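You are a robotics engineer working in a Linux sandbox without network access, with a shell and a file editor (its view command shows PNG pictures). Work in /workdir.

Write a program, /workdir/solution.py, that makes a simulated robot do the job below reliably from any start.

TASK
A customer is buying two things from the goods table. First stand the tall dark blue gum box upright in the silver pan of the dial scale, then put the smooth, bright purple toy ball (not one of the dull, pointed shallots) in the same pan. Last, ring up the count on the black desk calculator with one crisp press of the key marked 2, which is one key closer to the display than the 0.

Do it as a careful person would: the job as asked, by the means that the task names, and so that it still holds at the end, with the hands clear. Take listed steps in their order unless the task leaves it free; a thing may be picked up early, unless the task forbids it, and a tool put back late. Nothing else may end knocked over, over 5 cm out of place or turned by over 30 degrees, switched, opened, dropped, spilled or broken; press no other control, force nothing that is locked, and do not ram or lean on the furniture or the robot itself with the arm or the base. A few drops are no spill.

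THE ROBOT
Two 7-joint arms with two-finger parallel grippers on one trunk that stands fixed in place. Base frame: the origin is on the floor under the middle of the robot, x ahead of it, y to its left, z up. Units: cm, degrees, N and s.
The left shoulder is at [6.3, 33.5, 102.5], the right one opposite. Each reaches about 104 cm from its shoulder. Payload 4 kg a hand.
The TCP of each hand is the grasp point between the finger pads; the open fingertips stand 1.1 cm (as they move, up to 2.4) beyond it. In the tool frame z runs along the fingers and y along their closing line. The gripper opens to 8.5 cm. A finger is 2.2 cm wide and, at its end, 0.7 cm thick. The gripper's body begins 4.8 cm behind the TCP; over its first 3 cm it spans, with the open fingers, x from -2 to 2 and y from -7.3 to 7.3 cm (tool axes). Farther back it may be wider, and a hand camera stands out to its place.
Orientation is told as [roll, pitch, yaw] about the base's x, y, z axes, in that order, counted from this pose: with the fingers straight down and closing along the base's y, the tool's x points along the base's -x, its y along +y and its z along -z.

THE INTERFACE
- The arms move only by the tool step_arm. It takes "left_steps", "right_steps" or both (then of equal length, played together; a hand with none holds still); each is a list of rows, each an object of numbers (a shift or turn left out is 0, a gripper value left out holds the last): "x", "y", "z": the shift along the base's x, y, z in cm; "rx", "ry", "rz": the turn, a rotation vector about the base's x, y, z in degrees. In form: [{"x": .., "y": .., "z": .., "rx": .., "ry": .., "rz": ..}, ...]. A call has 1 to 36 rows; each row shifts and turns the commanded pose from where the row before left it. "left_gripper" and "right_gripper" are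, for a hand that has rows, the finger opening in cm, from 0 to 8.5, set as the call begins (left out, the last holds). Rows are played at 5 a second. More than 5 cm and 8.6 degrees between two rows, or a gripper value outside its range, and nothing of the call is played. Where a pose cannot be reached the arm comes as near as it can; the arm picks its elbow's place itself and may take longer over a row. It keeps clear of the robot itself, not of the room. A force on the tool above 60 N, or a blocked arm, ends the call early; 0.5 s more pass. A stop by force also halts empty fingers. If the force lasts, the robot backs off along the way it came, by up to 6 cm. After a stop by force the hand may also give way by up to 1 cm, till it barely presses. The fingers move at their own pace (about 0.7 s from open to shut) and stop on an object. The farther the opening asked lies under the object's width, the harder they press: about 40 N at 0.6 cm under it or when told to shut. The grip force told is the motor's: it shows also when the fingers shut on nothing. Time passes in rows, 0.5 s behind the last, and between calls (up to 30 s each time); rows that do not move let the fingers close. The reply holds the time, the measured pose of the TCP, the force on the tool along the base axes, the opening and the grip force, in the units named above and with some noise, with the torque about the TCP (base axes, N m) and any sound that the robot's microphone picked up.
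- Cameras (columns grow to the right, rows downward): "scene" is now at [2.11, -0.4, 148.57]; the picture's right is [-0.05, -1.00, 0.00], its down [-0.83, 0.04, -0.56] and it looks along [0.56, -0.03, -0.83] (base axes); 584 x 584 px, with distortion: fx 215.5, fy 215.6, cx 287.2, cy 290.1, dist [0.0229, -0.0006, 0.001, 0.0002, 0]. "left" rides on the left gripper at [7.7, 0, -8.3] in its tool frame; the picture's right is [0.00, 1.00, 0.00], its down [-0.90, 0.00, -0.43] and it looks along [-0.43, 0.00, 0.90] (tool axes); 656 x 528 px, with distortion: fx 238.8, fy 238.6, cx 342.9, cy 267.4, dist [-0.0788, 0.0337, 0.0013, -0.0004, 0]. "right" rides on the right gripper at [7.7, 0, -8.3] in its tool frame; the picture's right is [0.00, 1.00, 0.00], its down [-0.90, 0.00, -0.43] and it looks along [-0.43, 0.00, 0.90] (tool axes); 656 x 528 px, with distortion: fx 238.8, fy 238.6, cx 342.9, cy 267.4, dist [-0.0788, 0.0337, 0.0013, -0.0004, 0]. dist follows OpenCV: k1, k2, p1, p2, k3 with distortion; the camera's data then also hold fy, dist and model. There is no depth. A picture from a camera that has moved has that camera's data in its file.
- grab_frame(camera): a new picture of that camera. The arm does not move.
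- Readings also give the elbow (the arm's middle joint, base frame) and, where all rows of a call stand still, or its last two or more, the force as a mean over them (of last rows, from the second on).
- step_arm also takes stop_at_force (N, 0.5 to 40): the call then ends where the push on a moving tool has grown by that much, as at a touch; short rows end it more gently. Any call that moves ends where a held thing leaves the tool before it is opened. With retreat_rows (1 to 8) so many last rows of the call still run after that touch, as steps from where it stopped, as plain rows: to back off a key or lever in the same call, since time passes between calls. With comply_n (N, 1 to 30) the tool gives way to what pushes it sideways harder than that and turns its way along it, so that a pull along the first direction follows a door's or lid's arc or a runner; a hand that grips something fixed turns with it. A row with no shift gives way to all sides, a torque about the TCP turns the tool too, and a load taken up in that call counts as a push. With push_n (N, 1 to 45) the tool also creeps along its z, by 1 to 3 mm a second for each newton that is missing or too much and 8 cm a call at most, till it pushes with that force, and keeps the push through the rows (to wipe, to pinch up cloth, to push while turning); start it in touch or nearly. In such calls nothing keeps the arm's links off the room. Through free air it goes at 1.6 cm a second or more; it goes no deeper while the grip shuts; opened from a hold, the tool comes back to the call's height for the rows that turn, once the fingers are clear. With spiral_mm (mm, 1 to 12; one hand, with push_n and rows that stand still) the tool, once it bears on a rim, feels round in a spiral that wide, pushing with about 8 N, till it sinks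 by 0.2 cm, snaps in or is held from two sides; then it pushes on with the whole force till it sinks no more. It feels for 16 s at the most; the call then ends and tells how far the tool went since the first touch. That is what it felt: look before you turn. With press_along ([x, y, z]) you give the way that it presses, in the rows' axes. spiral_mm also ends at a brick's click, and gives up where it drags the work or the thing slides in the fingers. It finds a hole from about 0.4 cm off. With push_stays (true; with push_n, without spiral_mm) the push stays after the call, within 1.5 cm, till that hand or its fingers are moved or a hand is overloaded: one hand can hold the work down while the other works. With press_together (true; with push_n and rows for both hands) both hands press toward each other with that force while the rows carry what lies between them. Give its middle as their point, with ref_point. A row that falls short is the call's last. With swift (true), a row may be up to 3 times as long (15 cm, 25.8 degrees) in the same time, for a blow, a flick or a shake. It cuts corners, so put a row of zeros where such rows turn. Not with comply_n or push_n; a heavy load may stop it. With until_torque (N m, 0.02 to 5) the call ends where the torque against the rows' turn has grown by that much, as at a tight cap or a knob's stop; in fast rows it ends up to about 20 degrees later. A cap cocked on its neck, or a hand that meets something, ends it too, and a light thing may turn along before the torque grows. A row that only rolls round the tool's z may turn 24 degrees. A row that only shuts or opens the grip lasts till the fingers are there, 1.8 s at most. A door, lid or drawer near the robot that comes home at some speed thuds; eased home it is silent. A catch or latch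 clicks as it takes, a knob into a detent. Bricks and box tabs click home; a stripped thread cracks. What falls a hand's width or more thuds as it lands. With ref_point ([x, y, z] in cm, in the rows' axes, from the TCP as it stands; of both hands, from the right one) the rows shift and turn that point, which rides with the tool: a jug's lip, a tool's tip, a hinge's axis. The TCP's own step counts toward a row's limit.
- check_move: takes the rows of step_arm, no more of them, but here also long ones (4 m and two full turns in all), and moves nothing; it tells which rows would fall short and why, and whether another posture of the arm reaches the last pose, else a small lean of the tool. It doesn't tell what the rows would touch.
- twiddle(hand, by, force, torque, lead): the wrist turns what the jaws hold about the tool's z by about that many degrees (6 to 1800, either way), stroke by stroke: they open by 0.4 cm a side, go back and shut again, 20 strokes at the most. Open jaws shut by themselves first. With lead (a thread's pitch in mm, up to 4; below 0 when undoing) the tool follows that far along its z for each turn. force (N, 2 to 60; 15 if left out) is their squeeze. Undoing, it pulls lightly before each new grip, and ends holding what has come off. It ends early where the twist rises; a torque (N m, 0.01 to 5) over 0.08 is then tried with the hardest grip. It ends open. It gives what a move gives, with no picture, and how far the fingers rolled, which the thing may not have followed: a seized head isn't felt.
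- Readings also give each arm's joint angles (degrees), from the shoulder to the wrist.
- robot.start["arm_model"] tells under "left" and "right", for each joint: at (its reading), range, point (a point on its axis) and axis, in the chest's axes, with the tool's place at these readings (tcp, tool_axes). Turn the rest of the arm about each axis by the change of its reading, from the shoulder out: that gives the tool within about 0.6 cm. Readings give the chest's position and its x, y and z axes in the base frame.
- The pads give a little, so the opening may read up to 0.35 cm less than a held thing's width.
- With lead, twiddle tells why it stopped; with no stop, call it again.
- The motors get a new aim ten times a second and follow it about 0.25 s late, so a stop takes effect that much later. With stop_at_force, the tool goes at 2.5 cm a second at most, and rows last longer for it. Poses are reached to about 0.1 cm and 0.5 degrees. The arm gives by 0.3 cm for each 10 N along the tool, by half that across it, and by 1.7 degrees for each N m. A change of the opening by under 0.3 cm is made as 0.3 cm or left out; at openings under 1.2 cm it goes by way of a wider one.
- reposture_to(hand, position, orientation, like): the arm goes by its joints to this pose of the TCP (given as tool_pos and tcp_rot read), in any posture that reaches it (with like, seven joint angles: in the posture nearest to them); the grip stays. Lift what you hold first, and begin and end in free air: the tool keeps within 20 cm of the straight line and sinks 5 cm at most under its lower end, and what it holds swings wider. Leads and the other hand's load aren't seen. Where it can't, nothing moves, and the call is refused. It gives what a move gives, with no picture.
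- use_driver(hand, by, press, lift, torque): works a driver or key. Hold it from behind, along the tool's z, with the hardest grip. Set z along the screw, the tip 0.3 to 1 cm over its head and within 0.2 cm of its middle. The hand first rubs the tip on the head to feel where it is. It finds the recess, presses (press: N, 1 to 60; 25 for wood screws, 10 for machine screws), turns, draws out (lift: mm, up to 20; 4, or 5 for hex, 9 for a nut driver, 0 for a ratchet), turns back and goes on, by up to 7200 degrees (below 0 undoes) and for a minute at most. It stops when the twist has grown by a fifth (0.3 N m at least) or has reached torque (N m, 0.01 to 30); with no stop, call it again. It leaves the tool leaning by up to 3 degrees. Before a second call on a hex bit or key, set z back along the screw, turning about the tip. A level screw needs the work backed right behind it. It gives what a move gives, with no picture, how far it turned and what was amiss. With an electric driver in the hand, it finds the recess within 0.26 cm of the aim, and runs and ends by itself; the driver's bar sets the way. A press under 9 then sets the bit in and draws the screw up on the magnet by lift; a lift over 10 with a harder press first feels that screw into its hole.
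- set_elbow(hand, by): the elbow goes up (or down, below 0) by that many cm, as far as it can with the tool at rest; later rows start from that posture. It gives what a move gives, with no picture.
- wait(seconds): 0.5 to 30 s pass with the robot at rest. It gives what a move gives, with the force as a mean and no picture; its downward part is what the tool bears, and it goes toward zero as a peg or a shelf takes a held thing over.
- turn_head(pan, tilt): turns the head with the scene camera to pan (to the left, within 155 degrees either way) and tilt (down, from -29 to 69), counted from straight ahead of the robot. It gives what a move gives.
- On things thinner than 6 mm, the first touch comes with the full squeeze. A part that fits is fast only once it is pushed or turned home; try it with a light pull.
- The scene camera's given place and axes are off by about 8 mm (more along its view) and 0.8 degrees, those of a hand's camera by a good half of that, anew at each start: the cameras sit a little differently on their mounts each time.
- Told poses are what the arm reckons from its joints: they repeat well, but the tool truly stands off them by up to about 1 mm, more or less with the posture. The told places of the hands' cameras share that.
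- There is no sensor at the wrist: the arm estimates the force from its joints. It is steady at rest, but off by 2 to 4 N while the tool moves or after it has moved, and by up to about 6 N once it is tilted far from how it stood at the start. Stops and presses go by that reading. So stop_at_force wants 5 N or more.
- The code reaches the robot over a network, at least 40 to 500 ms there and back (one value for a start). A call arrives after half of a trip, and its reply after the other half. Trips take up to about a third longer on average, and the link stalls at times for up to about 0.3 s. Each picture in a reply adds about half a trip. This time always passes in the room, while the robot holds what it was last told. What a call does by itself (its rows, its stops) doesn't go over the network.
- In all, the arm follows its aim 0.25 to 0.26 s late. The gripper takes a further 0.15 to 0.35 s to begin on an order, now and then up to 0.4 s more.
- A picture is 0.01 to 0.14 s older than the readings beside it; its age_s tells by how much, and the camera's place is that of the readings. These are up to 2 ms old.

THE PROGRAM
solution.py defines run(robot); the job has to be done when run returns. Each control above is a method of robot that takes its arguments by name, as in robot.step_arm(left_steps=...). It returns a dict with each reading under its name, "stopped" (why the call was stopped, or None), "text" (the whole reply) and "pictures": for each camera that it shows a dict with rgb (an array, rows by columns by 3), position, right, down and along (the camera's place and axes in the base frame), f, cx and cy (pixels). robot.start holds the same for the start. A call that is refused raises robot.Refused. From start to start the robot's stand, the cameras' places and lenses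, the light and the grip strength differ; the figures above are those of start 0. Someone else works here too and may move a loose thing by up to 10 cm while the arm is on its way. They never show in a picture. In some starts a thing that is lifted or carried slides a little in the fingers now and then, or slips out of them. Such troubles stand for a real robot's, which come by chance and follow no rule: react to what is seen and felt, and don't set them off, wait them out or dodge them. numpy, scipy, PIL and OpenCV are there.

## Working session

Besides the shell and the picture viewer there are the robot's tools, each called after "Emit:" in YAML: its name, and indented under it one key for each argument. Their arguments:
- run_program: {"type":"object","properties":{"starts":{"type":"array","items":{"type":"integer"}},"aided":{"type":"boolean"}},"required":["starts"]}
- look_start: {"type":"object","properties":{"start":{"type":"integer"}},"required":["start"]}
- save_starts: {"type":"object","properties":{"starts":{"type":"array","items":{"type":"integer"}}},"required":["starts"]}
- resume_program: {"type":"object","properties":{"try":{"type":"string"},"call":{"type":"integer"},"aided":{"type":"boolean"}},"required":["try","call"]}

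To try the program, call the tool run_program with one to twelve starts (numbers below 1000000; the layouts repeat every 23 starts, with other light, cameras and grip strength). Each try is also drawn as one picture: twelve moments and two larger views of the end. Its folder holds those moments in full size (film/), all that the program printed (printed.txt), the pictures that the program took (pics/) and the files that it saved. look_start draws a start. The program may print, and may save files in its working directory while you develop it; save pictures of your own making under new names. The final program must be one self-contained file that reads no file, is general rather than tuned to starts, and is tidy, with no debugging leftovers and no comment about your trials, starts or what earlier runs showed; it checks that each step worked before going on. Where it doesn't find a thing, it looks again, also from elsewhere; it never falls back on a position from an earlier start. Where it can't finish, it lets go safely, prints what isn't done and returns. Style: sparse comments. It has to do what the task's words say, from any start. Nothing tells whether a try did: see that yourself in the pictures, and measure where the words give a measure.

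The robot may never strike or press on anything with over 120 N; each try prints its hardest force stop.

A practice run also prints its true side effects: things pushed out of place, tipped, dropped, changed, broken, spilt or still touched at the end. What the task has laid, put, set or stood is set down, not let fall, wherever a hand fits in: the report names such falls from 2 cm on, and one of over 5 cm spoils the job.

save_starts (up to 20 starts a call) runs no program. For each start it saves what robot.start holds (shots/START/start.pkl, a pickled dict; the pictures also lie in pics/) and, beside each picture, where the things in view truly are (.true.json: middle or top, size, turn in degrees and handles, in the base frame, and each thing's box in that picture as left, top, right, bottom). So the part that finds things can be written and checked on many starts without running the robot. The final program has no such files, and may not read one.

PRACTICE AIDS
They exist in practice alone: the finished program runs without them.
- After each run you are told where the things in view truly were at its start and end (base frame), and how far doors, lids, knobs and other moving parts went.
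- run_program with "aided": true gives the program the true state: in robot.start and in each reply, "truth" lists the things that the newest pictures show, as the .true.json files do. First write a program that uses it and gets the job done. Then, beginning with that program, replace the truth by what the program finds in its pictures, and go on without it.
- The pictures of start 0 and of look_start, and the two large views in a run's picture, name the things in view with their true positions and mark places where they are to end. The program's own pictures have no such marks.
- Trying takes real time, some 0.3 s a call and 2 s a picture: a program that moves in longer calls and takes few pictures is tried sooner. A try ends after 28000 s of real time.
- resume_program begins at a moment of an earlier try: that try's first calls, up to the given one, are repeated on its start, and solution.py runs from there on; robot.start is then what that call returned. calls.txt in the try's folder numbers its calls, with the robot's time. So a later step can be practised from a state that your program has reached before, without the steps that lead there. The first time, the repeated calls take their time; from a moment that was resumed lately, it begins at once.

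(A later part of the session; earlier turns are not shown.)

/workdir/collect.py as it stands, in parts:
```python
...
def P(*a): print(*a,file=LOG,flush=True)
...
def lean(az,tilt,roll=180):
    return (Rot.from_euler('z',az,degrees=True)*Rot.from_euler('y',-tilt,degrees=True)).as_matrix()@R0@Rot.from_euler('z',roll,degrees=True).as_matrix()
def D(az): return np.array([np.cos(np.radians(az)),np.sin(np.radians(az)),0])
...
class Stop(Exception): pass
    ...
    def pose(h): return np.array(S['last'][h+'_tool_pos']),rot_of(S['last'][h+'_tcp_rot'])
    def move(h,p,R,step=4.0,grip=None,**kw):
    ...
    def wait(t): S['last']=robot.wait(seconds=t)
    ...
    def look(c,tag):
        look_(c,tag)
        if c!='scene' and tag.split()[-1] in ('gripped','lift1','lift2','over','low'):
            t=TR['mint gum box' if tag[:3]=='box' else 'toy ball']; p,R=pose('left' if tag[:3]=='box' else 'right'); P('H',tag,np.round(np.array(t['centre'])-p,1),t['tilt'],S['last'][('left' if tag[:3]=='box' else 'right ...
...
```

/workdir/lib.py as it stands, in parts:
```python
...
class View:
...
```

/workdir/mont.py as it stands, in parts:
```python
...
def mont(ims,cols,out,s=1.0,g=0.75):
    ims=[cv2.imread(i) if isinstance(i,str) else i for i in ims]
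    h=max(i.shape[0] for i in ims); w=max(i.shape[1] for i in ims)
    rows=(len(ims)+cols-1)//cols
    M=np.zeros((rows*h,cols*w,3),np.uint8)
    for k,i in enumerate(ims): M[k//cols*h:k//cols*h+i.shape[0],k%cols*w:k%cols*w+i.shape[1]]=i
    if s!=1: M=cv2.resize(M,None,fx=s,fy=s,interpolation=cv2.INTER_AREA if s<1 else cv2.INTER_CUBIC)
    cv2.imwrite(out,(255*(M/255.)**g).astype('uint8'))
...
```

```bash
cd /workdir && ls && cat lib.py && cat geo.py
```

```text
base_aided.py
collect.py
crop.py
d1.py
explore_base.py
g1.py
geo.py
he.py
lib.py
lst.py
m1.py
m2.py
m3.py
m4.py
m5.py
mont.py
pics
runs
shots
solution.py
start0
summ.sh
v
import numpy as np, cv2, pickle, json
from scipy.spatial.transform import Rotation as Rot
from scipy.optimize import least_squares
R0=np.diag([-1.,1.,-1.])
def rot_of(rpy): return Rot.from_euler('xyz',rpy,degrees=True).as_matrix()@R0
def rpy_of(R): return Rot.from_matrix(R@R0).as_euler('xyz',degrees=True)
def unit(v): v=np.asarray(v,float); return v/np.linalg.norm(v)
def frame(z,xhint):
    z=unit(z); x=unit(np.asarray(xhint,float)-z*np.dot(xhint,z)); return np.c_[x,np.cross(z,x),z]
def lean(az,tilt,roll=0):
    # fingers point down and toward azimuth az; roll 0: camera below/behind
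    return (Rot.from_euler('z',az,degrees=True)*Rot.from_euler('y',-tilt,degrees=True)).as_matrix()@R0@Rot.from_euler('z',roll,degrees=True).as_matrix()
class Arm:
    def __init__(s,start,hand):
        m=start['arm_model'][hand]; C=np.array(start['chest axes']).T; c=np.array(start['chest position'])
        s.at=np.array(m['at']); s.rng=np.array(m['range']); s.P=np.array(m['point'])@C.T+c; s.A=np.array(m['axis'])@C.T
        s.A/=np.linalg.norm(s.A,axis=1)[:,None]
        s.tcp=C@np.array(m['tcp'])+c; s.R=C@np.array(m['tool_axes']).T
    def fk(s,q):
        R=np.eye(3); t=np.zeros(3); P=[];A=[]
        for i in range(7):
            P.append(R@s.P[i]+t); A.append(R@s.A[i])
            Ri=cv2.Rodrigues(s.A[i]*np.radians(q[i]-s.at[i]))[0]
            t=R@(s.P[i]-Ri@s.P[i])+t; R=R@Ri
        return R@s.tcp+t,R@s.R,np.array(P),np.array(A)
    def ik(s,p,R,q,n=60):
        q=np.array(q,float)
        for _ in range(n):
            pp,RR,P,A=s.fk(q)
            e=np.r_[p-pp,30*cv2.Rodrigues(R@RR.T)[0].ravel()]
            if np.linalg.norm(e)<0.02: break
            J=np.r_[np.cross(A,pp-P).T,30*A.T]
            e*=min(1,10/np.linalg.norm(e))
            q+=np.degrees(J.T@np.linalg.solve(J@J.T+1.0*np.eye(6),e)); q=np.clip(q,s.rng[:,0],s.rng[:,1])
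        pp,RR,P,A=s.fk(q)
        return q,np.linalg.norm(np.r_[p-pp,30*cv2.Rodrigues(R@RR.T)[0].ravel()])
class View:
    def __init__(s,p,rgb=None):
        s.rgb=p['rgb'] if rgb is None else rgb
        s.pos=np.array(p['position'],float); M=np.c_[p['right'],p['down'],p['along']]
        u,_,vt=np.linalg.svd(M); s.R=u@vt
        s.K=np.array([[p['f'],0,p['cx']],[0,p.get('fy',p['f']),p['cy']],[0,0,1.]]); s.D=np.array(p.get('dist',np.zeros(5)),float)
        s.pos0,s.R0=s.pos.copy(),s.R.copy()
    def fix(s,e):
        s.pos=s.pos0+s.R0@e[:3]; s.R=s.R0@Rot.from_rotvec(e[3:],degrees=True).as_matrix()
    def proj(s,P):
        c=(np.asarray(P,float)-s.pos)@s.R; x=c[...,0]/c[...,2]; y=c[...,1]/c[...,2]
        k1,k2,p1,p2,k3=s.D; r=x*x+y*y; g=1+r*(k1+r*(k2+r*k3))
        o=np.stack([s.K[0,0]*(x*g+2*p1*x*y+p2*(r+2*x*x))+s.K[0,2],s.K[1,1]*(y*g+p1*(r+2*y*y)+2*p2*x*y)+s.K[1,2]],-1)
        o[(c[...,2]<0.5)|(r>5)]=-1e4
        return o
    def norm(s,uv):
        return cv2.undistortPointsIter(np.asarray(uv,float).reshape(-1,1,2),s.K,s.D,None,None,(3,40,1e-6)).reshape(-1,2)
    def ray(s,uv):
        n=s.norm(uv); d=np.c_[n,np.ones(len(n))]@s.R.T; return d/np.linalg.norm(d,axis=1)[:,None]
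    def hit(s,uv,z):
        d=s.ray(uv); return s.pos+d*((z-s.pos[2])/d[:,2])[:,None]
def load_view(path):
    return View(json.load(open(path+'.json')),cv2.imread(path+'.png')[:,:,::-1].copy())
def tri(vs,uvs):
    A=np.zeros((3,3));b=np.zeros(3)
    for v,uv in zip(vs,uvs):
        d=v.ray(uv)[0]; M=np.eye(3)-np.outer(d,d); A+=M; b+=M@v.pos
    P=np.linalg.solve(A,b)
    return P,[float(np.round(np.linalg.norm(v.proj(P[None])[0]-uv),1)) for v,uv in zip(vs,uvs)]
def ortho(v,z,x0,x1,y0,y1,s=12,T=None):
    # picture up = +X, picture left = +Y
    X,Y=np.meshgrid(np.arange(x1,x0,-1/s),np.arange(y1,y0,-1/s),indexing='ij')
    P=np.stack([X,Y,np.full_like(X,z)],-1)
    if T is not None: P=P@T[0].T+T[1]
    uv=v.proj(P).astype(np.float32)
    return cv2.remap(v.rgb,uv[...,0],uv[...,1],cv2.INTER_CUBIC)
def handeye(vs):
    sift=cv2.SIFT_create(1500,contrastThreshold=0.02); F=[]
    for v in vs:
        m=np.zeros(v.rgb.shape[:2],np.uint8); m[:310]=255; m[:400,:150]=255; m[:400,500:]=255; m[:440,260:410]=255
        k,d=sift.detectAndCompute(cv2.cvtColor(v.rgb,cv2.COLOR_RGB2GRAY),m); F.append((v.norm([p.pt for p in k]),d))
    M=[]
    for i in range(len(vs)):
        for j in range(i):
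            ms=cv2.BFMatcher().knnMatch(F[i][1],F[j][1],k=2)
            g=[(a.queryIdx,a.trainIdx) for a,b in ms if a.distance<0.7*b.distance]
            if len(g)>8:
                g=np.array(g); M.append((i,j,np.c_[F[i][0][g[:,0]],np.ones(len(g))],np.c_[F[j][0][g[:,1]],np.ones(len(g))]))
    def res(e):
        for v in vs: v.fix(e)
        o=[]
        for i,j,a,b in M:
            a=a@vs[i].R.T; b=b@vs[j].R.T; t=unit(vs[i].pos-vs[j].pos)
            na=np.cross(t,a); nb=np.cross(t,b)
            o.append(239*np.sum(na*b,1)/np.sqrt(np.sum((na@vs[j].R)[:,:2]**2,1)+np.sum((nb@vs[i].R)[:,:2]**2,1)))
        return np.r_[np.concatenate(o),e[:3]/0.4*0.3,e[3:]/0.4*0.3]
    r=least_squares(res,np.zeros(6),loss='cauchy',f_scale=2.0)
    r=least_squares(res,r.x,loss='cauchy',f_scale=0.4)
    o=res(r.x); return r.x,len(o),np.median(abs(o))
def load_log(path):
    out=[];st=None
    for c,r in pickle.load(open(path,'rb')):
        if c=='state': st=r
        else: out.append((c,View(r['pictures'][c]),st))
    return out
from lib import *
UP=np.array([0,0,1.])
def heading(az): return np.array([np.cos(np.radians(az)),np.sin(np.radians(az)),0.])
def tip_reach(w): return np.sqrt(5.7**2-(w/2-0.6)**2)-3.278
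def hand_spheres(w):
    t,h,knee=tip_reach(w),w/2,5.4+0.1*w
    quarter=[(0.8,h+0.33,t-0.33,0.35),(0,h+0.33,t-0.33,0.35),(0.5,h+0.62,t-1.3,0.63),(0.5,h+0.65,t-2.6,0.65),
      (0.75,h+2.2,t-4.3,0.8),(1.2,h+0.9,t-4.2,0.75),(0.6,(h+2.2+knee)/2,(t-11.5)/2,0.85),(0.6,knee,-7.2,0.9),(0.6,4.2,-7.8,0.9),
      (1.3,(h+1.9)/2,(t-11.8)/2,0.7),(1,1,-6,1.2),(0,2,-8.3,2.2),(2.4,0,-11.2,1.6),(0,2.4,-11.2,1.6)]
    half=[(-4.2,0.7,-9,1.25),(-4.2,0.7,-11,1.25),(8.5,0,-9.7,2.0),(5.5,0,-11.5,0.9),(7,1.1,-14.7,1.6),(7,3.2,-14.7,1.6),(4.5,2.7,-14.7,1.6),
      (0,0,-12.5,4.0),(0,0,-16,4.1),(0,0,-20,4.2),(0,0,-24,4.6),(0,0,-28,5),(0,0,-32,5.5)]
    half+=quarter+[(-x,y,z,r) for x,y,z,r in quarter]
    return np.unique(half+[(x,-y,z,r) for x,y,z,r in half],axis=0)
class Block:
    def __init__(s,c,half,R): s.c,s.half,s.R=np.array(c,float),np.array(half,float),R
    def distance(s,P):
        q=np.abs((P-s.c)@s.R)-s.half
        return np.linalg.norm(np.maximum(q,0),axis=-1)+np.minimum(q.max(-1),0)
class Cone:
    def __init__(s,top,r,depth,taper=0,axis=UP): s.top,s.r,s.depth,s.taper,s.axis=np.array(top,float),r,depth,taper,axis
    def distance(s,P):
        d=P-s.top; h=d@s.axis; rad=np.sqrt(np.maximum((d*d).sum(-1)-h*h,0))
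        a=rad-s.r-s.taper*np.clip(h,-s.depth,0); b=np.maximum(h,-s.depth-h)
        return np.hypot(np.maximum(a,0),np.maximum(b,0))+np.minimum(np.maximum(a,b),0)
class Bowl:
    PROFILE=np.array([(0,-5.0),(6.3,-5.0),(8.6,-3.9),(10.4,-2.1),(11.6,-0.1),(12.7,0)])
    def __init__(s,top): s.top=np.array(top,float)
    def distance(s,P):
        d=P-s.top; r,h=np.hypot(d[...,0],d[...,1]),d[...,2]; out=np.inf
        for a,b in zip(s.PROFILE,s.PROFILE[1:]):
            e=b-a; t=np.clip(((r-a[0])*e[0]+(h-a[1])*e[1])/(e@e),0,1)
            out=np.minimum(out,np.hypot(r-a[0]-t*e[0],h-a[1]-t*e[1]))
        return out
def yawm(a): return Rot.from_euler('z',a,degrees=True).as_matrix()
def world(pan=(0,0),ty=0):
    M=yawm(ty); o=np.r_[pan[:2],0]; f=lambda *p: M@np.array(p,float)+o
    return dict(pan=Bowl(f(0,0,92.3)),base=Block(f(0,0,62.3),(10.5,8.3,0.9),M),body=Block(f(0,0,74),(8,6.6,12.5),M),
      dial=Cone(f(-9.8,0,74.3),8.7,3.5,0,-M[:,0]),jug=Cone(f(-19.6,5.4,82),5.7,20.5,0.055),cup=Cone(f(-21.7,-5.2,71.3),4.25,9.8,0.07),
      jar=Cone(f(5.5,16.2,82.5),4.5,21),bucket=Cone(f(4.9,37,93.5),16.3,32,0.11),
      rimR=Block(f(-4,-12,62),(24.5,1,2.5),M),rimF=Block(f(-27.4,40,62),(1,53,2.5),M),table=Block(f(-4,40,58),(24.5,53,3.5),M),soap=Block(f(-14,24,64.5),(2.5,4.8,3),M))
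def clear(W,p,R,w,n=3):
    S=hand_spheres(w); P=p+S[:,:3]@R.T
    d={k:(o.distance(P)-S[:,3]) for k,o in W.items()}
    return [(k,round(float(v.min()),1),tuple(S[v.argmin(),:3].round(0).tolist())) for k,v in sorted(d.items(),key=lambda kv:kv[1].min())[:n]]
if __name__=='__main__':
    W=world(); print(len(hand_spheres(4)))
    W2=dict(W); W2.pop('table')
    print('ball')
    for roll in (0,180):
        for az in (70,80,90,100,110):
            for t in (10,18,25):
                R=lean(az,t,roll); print(roll,az,t,clear(W2,np.array([-14,-8.2,63.2])-R[:,2]*1.2,R,4.6))
    print('box')
    for t in (25,30,35,40,45):
        R=lean(4,t,180); print(t,[clear(W,np.array([-7.1,19,76.2+h]),R,7.5,1) for h in (0,4,8,12)])
    print('place')
    W3=dict(W,box=Block((0,1,95.55),(4.25,2.4,8.25),np.eye(3)))
    for roll in (0,180):
      for t in (25,30,35,40,45):
        R=lean(90,t,roll); print(roll,t,clear(W3,np.array([0,-4.4,89.0])-R[:,2]*1.3,R,4.2,2),clear(dict(b=W3['box']),np.array([0,-4.4,89.0])-R[:,2]*1.3,R,4.2,1))
```

```bash
cd /workdir && cat collect.py && cat mont.py && cat summ.sh && ls runs/012_start19 runs/012_start19/film
```

```text
import numpy as np, cv2, pickle
from scipy.spatial.transform import Rotation as Rot
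R0=np.diag([-1.,1.,-1.])
LOG=open('out.txt','w')
def P(*a): print(*a,file=LOG,flush=True)
def rot_of(rpy): return Rot.from_euler('xyz',rpy,degrees=True).as_matrix()@R0
def lean(az,tilt,roll=180):
    return (Rot.from_euler('z',az,degrees=True)*Rot.from_euler('y',-tilt,degrees=True)).as_matrix()@R0@Rot.from_euler('z',roll,degrees=True).as_matrix()
def D(az): return np.array([np.cos(np.radians(az)),np.sin(np.radians(az)),0])
Z=np.array([0,0,1.])
class Stop(Exception): pass
def run(robot):
    S={'last':robot.start}; log=[]; TR={}
    def pose(h): return np.array(S['last'][h+'_tool_pos']),rot_of(S['last'][h+'_tcp_rot'])
    def move(h,p,R,step=4.0,grip=None,**kw):
        p0,Ra=pose(h); d=np.array(p,float)-p0; w=Rot.from_matrix(R@Ra.T).as_rotvec(degrees=True)
        n=min(36,max(1,int(np.ceil(max(np.linalg.norm(d)/step,np.linalg.norm(w)/8)))))
        a={h+'_steps':[dict(zip(['x','y','z','rx','ry','rz'],map(float,np.r_[d,w]/n)))]*n}
        if grip is not None: a[h+'_gripper']=grip
        L=S['last']=robot.step_arm(**a,**kw); p1,R1=pose(h)
        P('  m',h[0],np.round(p,1),np.round(p1-p,1),np.int32(L[h+'_joint angles']),L[h+'_grip_width'],L[h+'_grip_force'],L[h+'_ft_force'],L['clock'],str(L['stopped'])[:70],[l for l in L['text'].split('\n') if 'reach' in l or 'sound' in l.lower() or 'heard' in l.lower()])
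        if not kw and not L['stopped'] and np.linalg.norm(p1-p)>1.0: raise Stop('short')
        return L
    def wait(t): S['last']=robot.wait(seconds=t)
    def upd(r,tag):
        for t in r.get('truth',[]):
            o=TR.get(t['name'])
            if o is not None and t['name']!='shallot' and np.linalg.norm(np.subtract(o['centre'],t['centre']))>0.25: P('T',tag,t['name'],t['centre'],t.get('yaw'),t.get('tilt'),'moved',np.round(np.linalg.norm(np.subtract(o['centre'],t['centre'])),1),S['last']['clock'])
            TR[t['name']]=t
    def look(c,tag):
        look_(c,tag)
        if c!='scene' and tag.split()[-1] in ('gripped','lift1','lift2','over','low'):
            t=TR['mint gum box' if tag[:3]=='box' else 'toy ball']; p,R=pose('left' if tag[:3]=='box' else 'right'); P('H',tag,np.round(np.array(t['centre'])-p,1),t['tilt'],S['last'][('left' if tag[:3]=='box' else 'right')+'_grip_width'])
    def look_(c,tag):
        r=robot.grab_frame(camera=c); upd(r,tag); pic=dict(r['pictures'][c]); pic['rgb']=cv2.imencode('.png',pic['rgb'])[1]
        log.append(dict(cam=c,tag=tag,pic=pic,truth=dict(TR),state={k:v for k,v in S['last'].items() if k not in('pictures','arm_model')}))
    upd(robot.start,'start')
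    for c,pic in robot.start['pictures'].items():
        pic=dict(pic); pic['rgb']=cv2.imencode('.png',pic['rgb'])[1]
        log.append(dict(cam=c,tag='start',pic=pic,truth=dict(TR),state={k:v for k,v in S['last'].items() if k not in('pictures',)}))
    try:
        move('left',[38,30,112],lean(0,5,-90)); look('left','survey')
        for p,R in [([44,-28,112],lean(0,5,90)),([46,-36,106],lean(15,22)),([42,-16,106],lean(10,20)),([56,-6,108],lean(20,30)),([60,-24,108],lean(5,22))]:
            move('right',p,R); look('right','survey')
        move('right',[38,-45,112],lean(0,15))
        for p,R in [([46,4,108],lean(-25,22)),([62,-4,108],lean(-30,32)),([58,28,108],lean(-5,25)),([72,14,106],lean(-15,30))]:
            move('left',p,R); look('left','survey')
        ty=TR['scale pan']['yaw']+88
        SH=np.array([6.3,33.5,102.5]); pan=np.array(TR['scale pan']['centre'])
        for TL in range(40,60,2):
            if np.linalg.norm(np.r_[pan[:2],110.4]-D(-42)*4-31*lean(-42,TL)[:,2]-SH)<70.5: break
        P('lean',TL)
        for attempt in range(3):
            def boxpose():
                t=TR['mint gum box']; az=(t['yaw']+90+40+90)%180-130
                return np.array(t['centre'])+Z*8.25-4.25*D(az)+2.2*lean(az,TL)[:,2],lean(az,TL),az
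            p,R,az=boxpose()
            if TR['mint gum box']['tilt']>5: raise Stop('tipped')
            move('left',p-R[:,2]*14+Z*10,R,grip=7.5); look('left','box high')
            p,R,az=boxpose()
            move('left',p-R[:,2]*7,R); look('left','box pre')
            p,R,az=boxpose()
            move('left',p,R,step=1.5)
            move('left',p,R,grip=4.2); wait(0.6); look('left','box gripped')
            ok=not move('left',p+Z*6-D(az)*1.0,R,step=1.5)['stopped']; look('left','box lift1')
            if not ok: move('left',pose('left')[0]-R[:,2]*8,R,grip=7.5); continue
            ok=not move('left',p+Z*34-D(az)*5,R,step=2.5)['stopped']; look('left','box lift2')
            if ok: break
        else: raise Stop('box')
        pan=np.array(TR['scale pan']['centre']); az=-42; R=lean(az,TL)
        q=pan+D(az+90)*1.0-2.7*D(az); q[2]=87.4+15
        if move('left',q+Z*8-D(az)*2,R,step=2.5)['stopped']: look('scene','lost'); raise Stop('lost')
        look('left','box over')
        off=np.array(TR['mint gum box']['centre'])-pose('left')[0]
        q=pan+D(az+90)*1.0; q[2]=87.35+8.25; q-=off
        move('left',q+Z*1.5,R,step=1.5); look('left','box low'); look('scene','box low'); look('right','box low')
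        move('left',q-Z*1.5,R,step=0.12,stop_at_force=5)
        p=pose('left')[0]
        move('left',p,R,grip=7); wait(0.6)
        move('left',p-R[:,2]*10,R,step=2); look('left','box released')
        move('left',[45,25,112],lean(-20,20),grip=0)
        for attempt in range(3):
            def ballpose():
                R=lean(ty+98,27); return np.array(TR['toy ball']['centre'])-R[:,2]*1.2,R
            p,R=ballpose()
            move('right',p-R[:,2]*26+Z*4-D(ty)*4,R,grip=4.5); look('right','ball high')
            p0=p; p,R=ballpose()
            move('right',p-R[:,2]*12-D(ty)*1.5,R); look('right','ball pre')
            p,R=ballpose()
            if np.linalg.norm(np.array(TR['toy ball']['centre'])[:2]-pan[:2]+D(ty)[:2]*14+D(ty+90)[:2]*8.2)>1.5: raise Stop('ball moved')
            move('right',p-R[:,2]*5,R); look('right','ball pre2')
            p,R=ballpose()
            move('right',p,R,step=0.5,stop_at_force=8)
            move('right',p,R,grip=2.8); wait(0.6); look('right','ball gripped')
            ok=not move('right',p+Z*4-R[:,2]*1,R,step=1)['stopped']; look('right','ball lift1')
            if ok: break
            move('right',p-R[:,2]*14+Z*2,R)
        else: raise Stop('ball')
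        move('right',p+Z*4-R[:,2]*12-D(ty)*3,R,step=2.5)
        if move('right',p+Z*25-R[:,2]*12-D(ty)*4,R,step=2.5)['stopped']: look('scene','lost'); raise Stop('lost')
        look('right','ball lift2')
        R=lean(az+90,42); q=pan-D(az+90)*4.5; q[2]=87.4+1.7; q-=R[:,2]*1.3
        move('right',q-R[:,2]*10+Z*2,R,step=2.5); look('right','ball over')
        move('right',q+Z*0.8,R,step=1.5)
        move('right',q-Z*0.8,R,step=0.1,stop_at_force=5); look('right','ball down')
        p=pose('right')[0]
        move('right',p,R,grip=4.3); wait(0.6)
        move('right',p-R[:,2]*10+Z*2,R,step=2); look('right','ball released')
        move('right',[42,-42,110],lean(10,20))
        R=lean(-12,36)
        def keypose(): return np.array(TR['calculator two key']['handles'][0])-R[:,2]*2.4+R[:,0]*1.1
        p=keypose(); move('left',p-R[:,2]*16+Z*8,R); look('left','key high')
        p=keypose(); move('left',p-R[:,2]*8+Z*1,R); look('left','key pre')
        p=keypose(); move('left',p+Z*1.0,R,step=2); look('left','key pre2')
        t0=S['last']['clock']
        S['last']=robot.step_arm(left_steps=[dict(z=-0.3)]*8+[dict(z=1.5)]*2,stop_at_force=6,retreat_rows=2); P(t0,[l for l in S['last']['text'].split('\n') if not l.startswith(('right','chest','head'))])
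        move('left',p-R[:,2]*8+Z*1,R); look('left','key done')
        move('left',[45,28,108],R)
    except Stop as e: P('STOP',e)
    look('scene','end')
    pickle.dump(log,open('log.pkl','wb'))
import sys,cv2,numpy as np
def mont(ims,cols,out,s=1.0,g=0.75):
    ims=[cv2.imread(i) if isinstance(i,str) else i for i in ims]
    h=max(i.shape[0] for i in ims); w=max(i.shape[1] for i in ims)
    rows=(len(ims)+cols-1)//cols
    M=np.zeros((rows*h,cols*w,3),np.uint8)
    for k,i in enumerate(ims): M[k//cols*h:k//cols*h+i.shape[0],k%cols*w:k%cols*w+i.shape[1]]=i
    if s!=1: M=cv2.resize(M,None,fx=s,fy=s,interpolation=cv2.INTER_AREA if s<1 else cv2.INTER_CUBIC)
    cv2.imwrite(out,(255*(M/255.)**g).astype('uint8'))
if __name__=='__main__': mont(sys.argv[4:],int(sys.argv[2]),sys.argv[1],float(sys.argv[3]))
for d in runs/$1_*; do echo "== $d $(grep -E '^lean|STOP' $d/out.txt | tr '\n' ' ') $(grep -c 'heard: click' $d/out.txt)"; grep '^H' $d/out.txt | sed 's/^H //; s/  */ /g; s/box //; s/ball /b./' | tr '\n' '|'; echo; grep -E '^T (survey|box high|box pre|ball high|ball pre|key)|left the tool|reach' $d/out.txt | grep -v 'price card' | sed 's/  */ /g'| cut -c1-170; done
runs/012_start19:
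calls.txt
film
film.png
log.pkl
out.txt
pics
printed.txt
solution.py

runs/012_start19/film:
00_0s.png
01_6s.png
02_6s.png
03_12s.png
04_20s.png
05_27s.png
06_27s.png
07_32s.png
08_38s.png
09_43s.png
10_43s.png
11_43s.png
```

```bash
cd /workdir && tail -14 runs/012_start19/out.txt | sed 's/  */ /g' | cut -c1-220; cat > ld.py <<'EOF'
from lib import *
import glob
def load(run):
    L=pickle.load(open(run+'/log.pkl','rb'))
    for e in L:
        e['pic']['rgb']=cv2.imdecode(e['pic']['rgb'],1); e['v']=View(e['pic'])
    return L
RUNS=sorted(glob.glob('runs/011_*')+glob.glob('runs/012_*'),key=lambda s:int(s.split('start')[1]))
EOF
python -c "
from ld import *
from mont import mont
L=load('runs/012_start19')
print([(e['cam'],e['tag']) for e in L])
mont([e['v'].rgb[:,:,::-1] for e in L[-6:]],3,'v/a.png',0.75)
"
```

```text
lean 42
 m l [70.4 -0.7 96.7] [ 0.1 0. -0.2] [ 12 39 -13 81 -21 22 42] 7.52 0.1 [-0.4, -0.7, -1.9] 32.5 None []
 m l [73.7 -4. 81.5] [ 0.1 -0.2 0.1] [ 13 57 -17 77 -20 8 45] 7.52 0.0 [-0.2, -1.2, -1.8] 34.1 None []
 m l [77. -7.3 76.3] [-0.2 0. 0. ] [ 17 66 -14 65 -19 10 44] 7.52 0.1 [-1.2, -0.6, -2.2] 36.6 None []
 m l [77. -7.3 76.3] [ 0. -0. 0.] [ 17 66 -15 65 -19 11 44] 4.68 21.3 [-1.1, -0.2, -2.2] 38.0 None []
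H box gripped [ 2. -2. -6.5] 0 4.68
 m l [76.3 -6.6 82.3] [-0.1 0. -0. ] [ 19 59 -10 68 -23 15 44] 4.68 24.9 [-0.1, -0.9, -4.9] 41.0 None []
T box lift1 mint gum box [78.3, -8.6, 75.6] -134.0 0 moved 5.9 41.0
H box lift1 [ 2. -2. -6.7] 0 4.68
 m l [ 73.5 -3.8 110.3] [ 1.8 -1.9 -18.6] [ 20 50 -7 68 -22 24 39] 4.16 0.0 [-0.2, -0.4, -2.0] 42.6 stopped in row 5 (left hand): the held thing left the tool; the comman []
T box lift2 mint gum box [77.8, -11.8, 64.7] -125.0 85 moved 11.4 42.6
T box lift2 soap carton [77.8, 1.3, 65.0] -133.0 0 moved 1.0 42.6
H box lift2 [ 2.5 -6.1 -27. ] 85 4.16
STOP tipped
[('scene', 'start'), ('right', 'start'), ('left', 'start'), ('left', 'survey'), ('right', 'survey'), ('right', 'survey'), ('right', 'survey'), ('right', 'survey'), ('right', 'survey'), ('left', 'survey'), ('left', 'survey'), ('left', 'survey'), ('left', 'survey'), ('left', 'box high'), ('left', 'box pre'), ('left', 'box gripped'), ('left', 'box lift1'), ('left', 'box lift2'), ('scene', 'end')]
```

View /workdir/v/a.png

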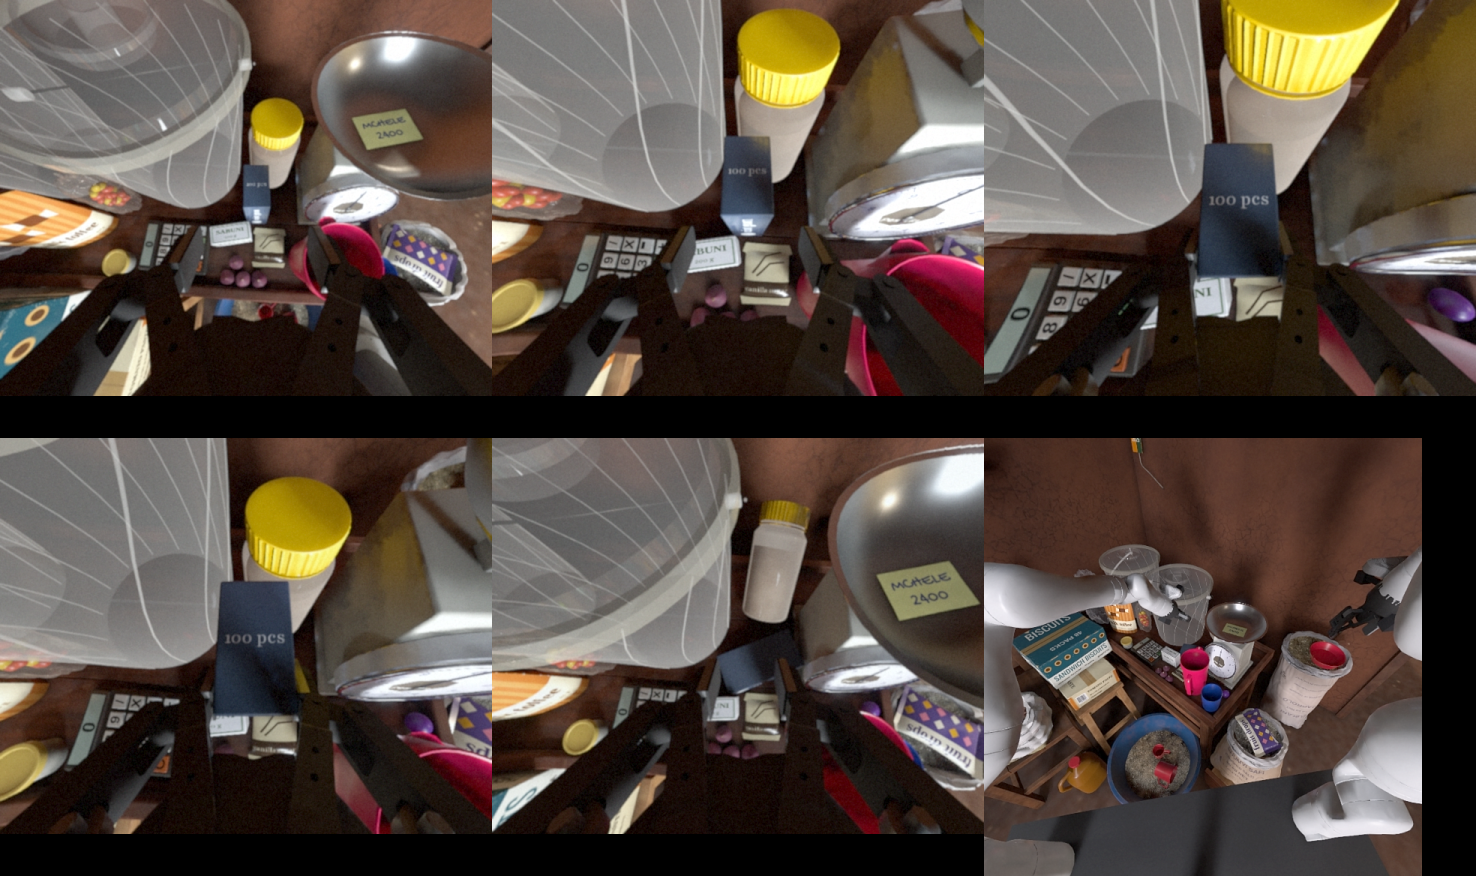

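```bash
cd /workdir && python - <<'EOF'
s=open('collect.py').read()
head=s[:s.index("    try:\n        move('left',[38,30,112]")]
body='''    try:
        move('left',[38,30,112],lean(0,5,-90))
        move('left',[50,14,108],lean(-25,30)); look('left','survey')
        TL=@TL@; DOWN=@DOWN@; IN=@IN@; GRIP=@GRIP@
        def rel(tag):
            r=S['last']; t=[t for t in r.get('truth',[]) if t['name']=='mint gum box']
            if t: P('H',tag,np.round(np.array(t[0]['centre'])-pose('left')[0],1),t[0]['tilt'],r['left_grip_width'],r['left_grip_force'],round(pose('left')[0][2],1))
        pan=np.array(TR['scale pan']['centre'])
        for attempt in range(3):
            def boxpose():
                t=TR['mint gum box']; az=(t['yaw']+90+40+90)%180-130
                return np.array(t['centre'])+Z*(8.25-DOWN)-(4.25-IN)*D(az),lean(az,TL),az
            p,R,az=boxpose()
            if TR['mint gum box']['tilt']>5: raise Stop('tipped')
            move('left',p-R[:,2]*10+Z*12,R,grip=7.0); look('left','box high')
            p,R,az=boxpose()
            move('left',p-R[:,2]*7,R)
            move('left',p,R,step=1.5)
            move('left',p,R,grip=GRIP); wait(0.6); look('left','box gripped')
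            ok=not move('left',p+Z*33-D(az)*5,R,step=1.5)['stopped']; look('left','box lift2')
            if ok: break
            move('left',pose('left')[0]-R[:,2]*8,R,grip=7.0)
        else: raise Stop('box')
        pan=np.array(TR['scale pan']['centre']); az=-42; R=lean(az,TL)
        q=pan+D(az+90)*1.0-(4.25-IN)*D(az); q[2]=87.4+16.5-DOWN
        if move('left',q+Z*8-D(az)*2,R,step=1.5)['stopped']: look('scene','lost'); raise Stop('lost')
        look('left','box over')
        off=np.array(TR['mint gum box']['centre'])-pose('left')[0]
        q=pan+D(az+90)*1.0; q[2]=87.35+8.25; q-=off
        move('left',q+Z*1.5,R,step=1.5); look('left','box low')
        move('left',q-Z*1.5,R,step=0.12,stop_at_force=5)
        p=pose('left')[0]
        move('left',p,R,grip=7); wait(0.6)
        move('left',p-R[:,2]*10,R,step=2); look('left','box released')
    except Stop as e: P('STOP',e)
    pickle.dump(log,open('log.pkl','wb'))
'''
open('exp_t.py','w').write(head+body)
EOF
sed 's/@TL@/62/; s/@DOWN@/3.5/; s/@IN@/1.2/; s/@GRIP@/3.9/' exp_t.py > solution.py
```

```text
(no output)
```

Emit:
run_program:
  starts: [19,17,8,0]
  aided: true

```text
start 19: the program ran to its end; ended at 34 s after 21 calls; force stops 0; side effects: none; picture: runs/013_start19/film.png
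truly, at the start (base frame, cm): mint gum box middle [79.0, -9.3, 69.7], turned -135.0 degrees; scale pan middle [69.1, -26.7, 89.7], turned -137.0 degrees; toy ball middle [53.7, -21.6, 63.2], turned -139.0 degrees; calculator two key middle [82.9, 11.3, 63.4], slid to -0.0 (shut 0.0, open 0.2); price card middle [69.1, -26.7, 87.4], its own corners [[69.1, -21.4, 87.3], [64.3, -29.0, 87.3], [69.0, -32.0, 87.3], [73.9, -24.4, 87.3]], 100% lying open
truly, at the end (base frame, cm): mint gum box middle [69.9, -26.0, 95.6], turned -132.0 degrees; scale pan middle [69.1, -26.7, 89.6], turned -137.0 degrees; toy ball middle [53.7, -21.6, 63.2], turned -139.0 degrees; calculator two key middle [82.9, 11.3, 63.4], slid to -0.0 (shut 0.0, open 0.2); price card middle [69.1, -26.7, 87.3], its own corners [[69.1, -21.4, 87.3], [64.3, -29.0, 87.3], [69.0, -32.0, 87.3], [73.8, -24.5, 87.3]], 100% lying open; scale needle middle [63.5, -19.6, 74.3], turned to 10.7 degrees (shut -60.0, open 420.0); ginger jar lid middle [84.1, -19.5, 81.6], turned -139.0 degrees; dial scale middle [69.6, -26.3, 72.6], turned -137.0 degrees; jug middle [58.9, -8.0, 71.4], turned -27.0 degrees; beaker middle [50.2, -14.3, 66.4], turned -139.0 degrees; ginger jar middle [84.1, -19.5, 72.1], turned -139.0 degrees; ribbed bucket lid middle [101.0, -5.9, 93.2], turned 56.0 degrees
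truly, parts that move: calculator two key slides from 0 (shut) to 2 (open) mm: -0 at the start, -0 to -0 on the way, -0 at the end; scale needle turns from -60 (shut) to 420 (open) degrees: -0.1 at the start, -0.1 to 14.4 on the way, 10.7 at the end; calculator equals key slides from 0 (shut) to 2 (open) mm: -0 at the start, -0 to -0 on the way, -0 at the end; calculator plus key slides from 0 (shut) to 2 (open) mm: -0 at the start, -0 to -0 on the way, -0 at the end; calculator zero key slides from 0 (shut) to 2 (open) mm: -0 at the start, -0 to -0 on the way, -0 at the end; ribbed bucket handle turns from 0 (shut) to 120 (open) degrees: -0 at the start, -0 to -0 on the way, -0 at the end

start 17: the program ran to its end; ended at 33 s after 21 calls; force stops 0; side effects: none; picture: runs/013_start17/film.png
truly, at the start (base frame, cm): mint gum box middle [80.4, 1.7, 69.7], turned -126.0 degrees; scale pan middle [73.0, -17.0, 89.7], turned -128.0 degrees; toy ball middle [57.1, -14.2, 63.2], turned -130.0 degrees; calculator two key middle [81.2, 22.6, 63.4], slid to -0.0 (shut 0.0, open 0.2); price card middle [73.0, -17.0, 87.4], its own corners [[72.4, -11.8, 87.3], [68.6, -20.0, 87.3], [73.7, -22.3, 87.3], [77.5, -14.1, 87.3]], 100% lying open
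truly, at the end (base frame, cm): mint gum box middle [73.7, -16.2, 95.6], turned -132.0 degrees; scale pan middle [73.0, -17.0, 89.6], turned -128.0 degrees; toy ball middle [57.1, -14.2, 63.2], turned -130.0 degrees; calculator two key middle [81.2, 22.6, 63.4], slid to -0.0 (shut 0.0, open 0.2); price card middle [73.0, -16.9, 87.3], its own corners [[72.4, -11.6, 87.3], [68.6, -19.8, 87.3], [73.6, -22.2, 87.3], [77.5, -14.0, 87.3]], 100% lying open; scale needle middle [66.5, -10.8, 74.3], turned to 10.7 degrees (shut -60.0, open 420.0); ginger jar lid middle [86.8, -7.7, 81.6], turned -130.0 degrees; jug middle [60.3, 0.0, 71.4], turned -19.0 degrees; dial scale middle [73.5, -16.5, 72.6], turned -128.0 degrees; ginger jar middle [86.8, -7.7, 72.1], turned -130.0 degrees; beaker middle [52.6, -7.4, 66.4], turned -130.0 degrees; ribbed bucket lid middle [101.6, 8.2, 93.2], turned 65.0 degrees
truly, parts that move: calculator two key slides from 0 (shut) to 2 (open) mm: -0 at the start, -0 to -0 on the way, -0 at the end; scale needle turns from -60 (shut) to 420 (open) degrees: -0.1 at the start, -0.1 to 10.7 on the way, 10.7 at the end; calculator equals key slides from 0 (shut) to 2 (open) mm: -0 at the start, -0 to -0 on the way, -0 at the end; calculator plus key slides from 0 (shut) to 2 (open) mm: -0 at the start, -0 to -0 on the way, -0 at the end; calculator zero key slides from 0 (shut) to 2 (open) mm: -0 at the start, -0 to -0 on the way, -0 at the end; ribbed bucket handle turns from 0 (shut) to 120 (open) degrees: -0 at the start, -0 to -0 on the way, -0 at the end

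start 8: the program ran to its end; ended at 37 s after 21 calls; force stops 0; side effects: price card on the floor; gum box broken; scale pan was pushed out of place; picture: runs/013_start8/film.png
truly, at the start (base frame, cm): mint gum box middle [82.9, -6.3, 69.7], turned -136.0 degrees; scale pan middle [72.5, -23.5, 89.7], turned -138.0 degrees; toy ball middle [57.2, -18.0, 63.2], turned -140.0 degrees; calculator two key middle [87.3, 14.2, 63.4], slid to -0.0 (shut 0.0, open 0.2)
truly, at the end (base frame, cm): mint gum box middle [73.1, -22.8, 95.1], turned -132.0 degrees; scale pan middle [64.2, -46.5, 2.8], turned 35.0 degrees; toy ball middle [57.2, -18.0, 63.2], turned -140.0 degrees; calculator two key middle [87.3, 14.2, 63.4], slid to -0.0 (shut 0.0, open 0.2); scale platform middle [72.4, -23.5, 86.2], slid to 0.01 (shut -0.2, open 1.6); scale needle middle [67.0, -16.2, 74.3], turned to 2.6 degrees (shut -60.0, open 420.0); ginger jar lid middle [87.6, -16.7, 81.6], turned -140.0 degrees; dial scale middle [73.0, -23.1, 72.6], turned -138.0 degrees; jug middle [62.8, -4.5, 71.4], turned -29.0 degrees; beaker middle [53.9, -10.5, 66.4], turned -140.0 degrees; ginger jar middle [87.6, -16.7, 72.1], turned -140.0 degrees
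truly, parts that move: calculator two key slides from 0 (shut) to 2 (open) mm: -0 at the start, -0 to -0 on the way, -0 at the end; scale needle turns from -60 (shut) to 420 (open) degrees: -0.1 at the start, -8.2 to 2.6 on the way, 2.6 at the end; calculator equals key slides from 0 (shut) to 2 (open) mm: -0 at the start, -0 to -0 on the way, -0 at the end; calculator zero key slides from 0 (shut) to 2 (open) mm: -0 at the start, -0 to -0 on the way, -0 at the end; calculator clear key slides from 0 (shut) to 2 (open) mm: -0 at the start, -0 to -0 on the way, -0 at the end; ribbed bucket handle turns from 0 (shut) to 120 (open) degrees: -0 at the start, -0 to -0 on the way, -0 at the end; scale platform slides from -2 (shut) to 16 (open) mm: -0.3 at the start, -0.3 to 0.1 on the way, 0.1 at the end

start 0: the program ran to its end; ended at 34 s after 21 calls; force stops 0; side effects: none; picture: runs/013_start0/film.png
truly, at the start (base frame, cm): mint gum box middle [82.4, -4.3, 69.7], turned -130.0 degrees; scale pan middle [73.8, -22.4, 89.7], turned -132.0 degrees; toy ball middle [58.0, -18.5, 63.2], turned -134.0 degrees; calculator two key middle [84.6, 16.6, 63.4], slid to -0.0 (shut 0.0, open 0.2)
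truly, at the end (base frame, cm): mint gum box middle [74.4, -21.7, 95.6], turned -131.0 degrees; scale pan middle [73.8, -22.4, 89.6], turned -132.0 degrees; toy ball middle [58.0, -18.5, 63.2], turned -134.0 degrees; price card middle [73.7, -22.3, 87.3], its own corners [[73.3, -17.0, 87.3], [69.1, -25.0, 87.3], [74.1, -27.6, 87.3], [78.3, -19.6, 87.3]], 100% lying open; scale needle middle [67.6, -15.8, 74.3], turned to 10.7 degrees (shut -60.0, open 420.0); ginger jar lid middle [88.2, -14.1, 81.6], turned -134.0 degrees; dial scale middle [74.3, -22.0, 72.6], turned -132.0 degrees; jug middle [62.1, -4.7, 71.4], turned -24.0 degrees; ginger jar middle [88.2, -14.1, 72.1], turned -134.0 degrees; beaker middle [54.0, -11.5, 66.4], turned -134.0 degrees; ribbed bucket lid middle [104.0, 0.8, 93.2], turned 61.0 degrees
truly, parts that move: calculator two key slides from 0 (shut) to 2 (open) mm: -0 at the start, -0 to -0 on the way, -0 at the end; scale needle turns from -60 (shut) to 420 (open) degrees: -0.1 at the start, -0.1 to 11.2 on the way, 10.7 at the end; calculator clear key slides from 0 (shut) to 2 (open) mm: -0 at the start, -0 to -0 on the way, -0 at the end; calculator one key slides from 0 (shut) to 2 (open) mm: -0 at the start, -0 to -0 on the way, -0 at the end; calculator times key slides from 0 (shut) to 2 (open) mm: -0 at the start, -0 to -0 on the way, -0 at the end; calculator minus key slides from 0 (shut) to 2 (open) mm: -0 at the start, -0 to -0 on the way, -0 at the end; calculator three key slides from 0 (shut) to 2 (open) mm: -0 at the start, -0 to -0 on the way, -0 at the end; ribbed bucket handle turns from 0 (shut) to 120 (open) degrees: -0 at the start, -0 to -0 on the way, -0 at the end
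```

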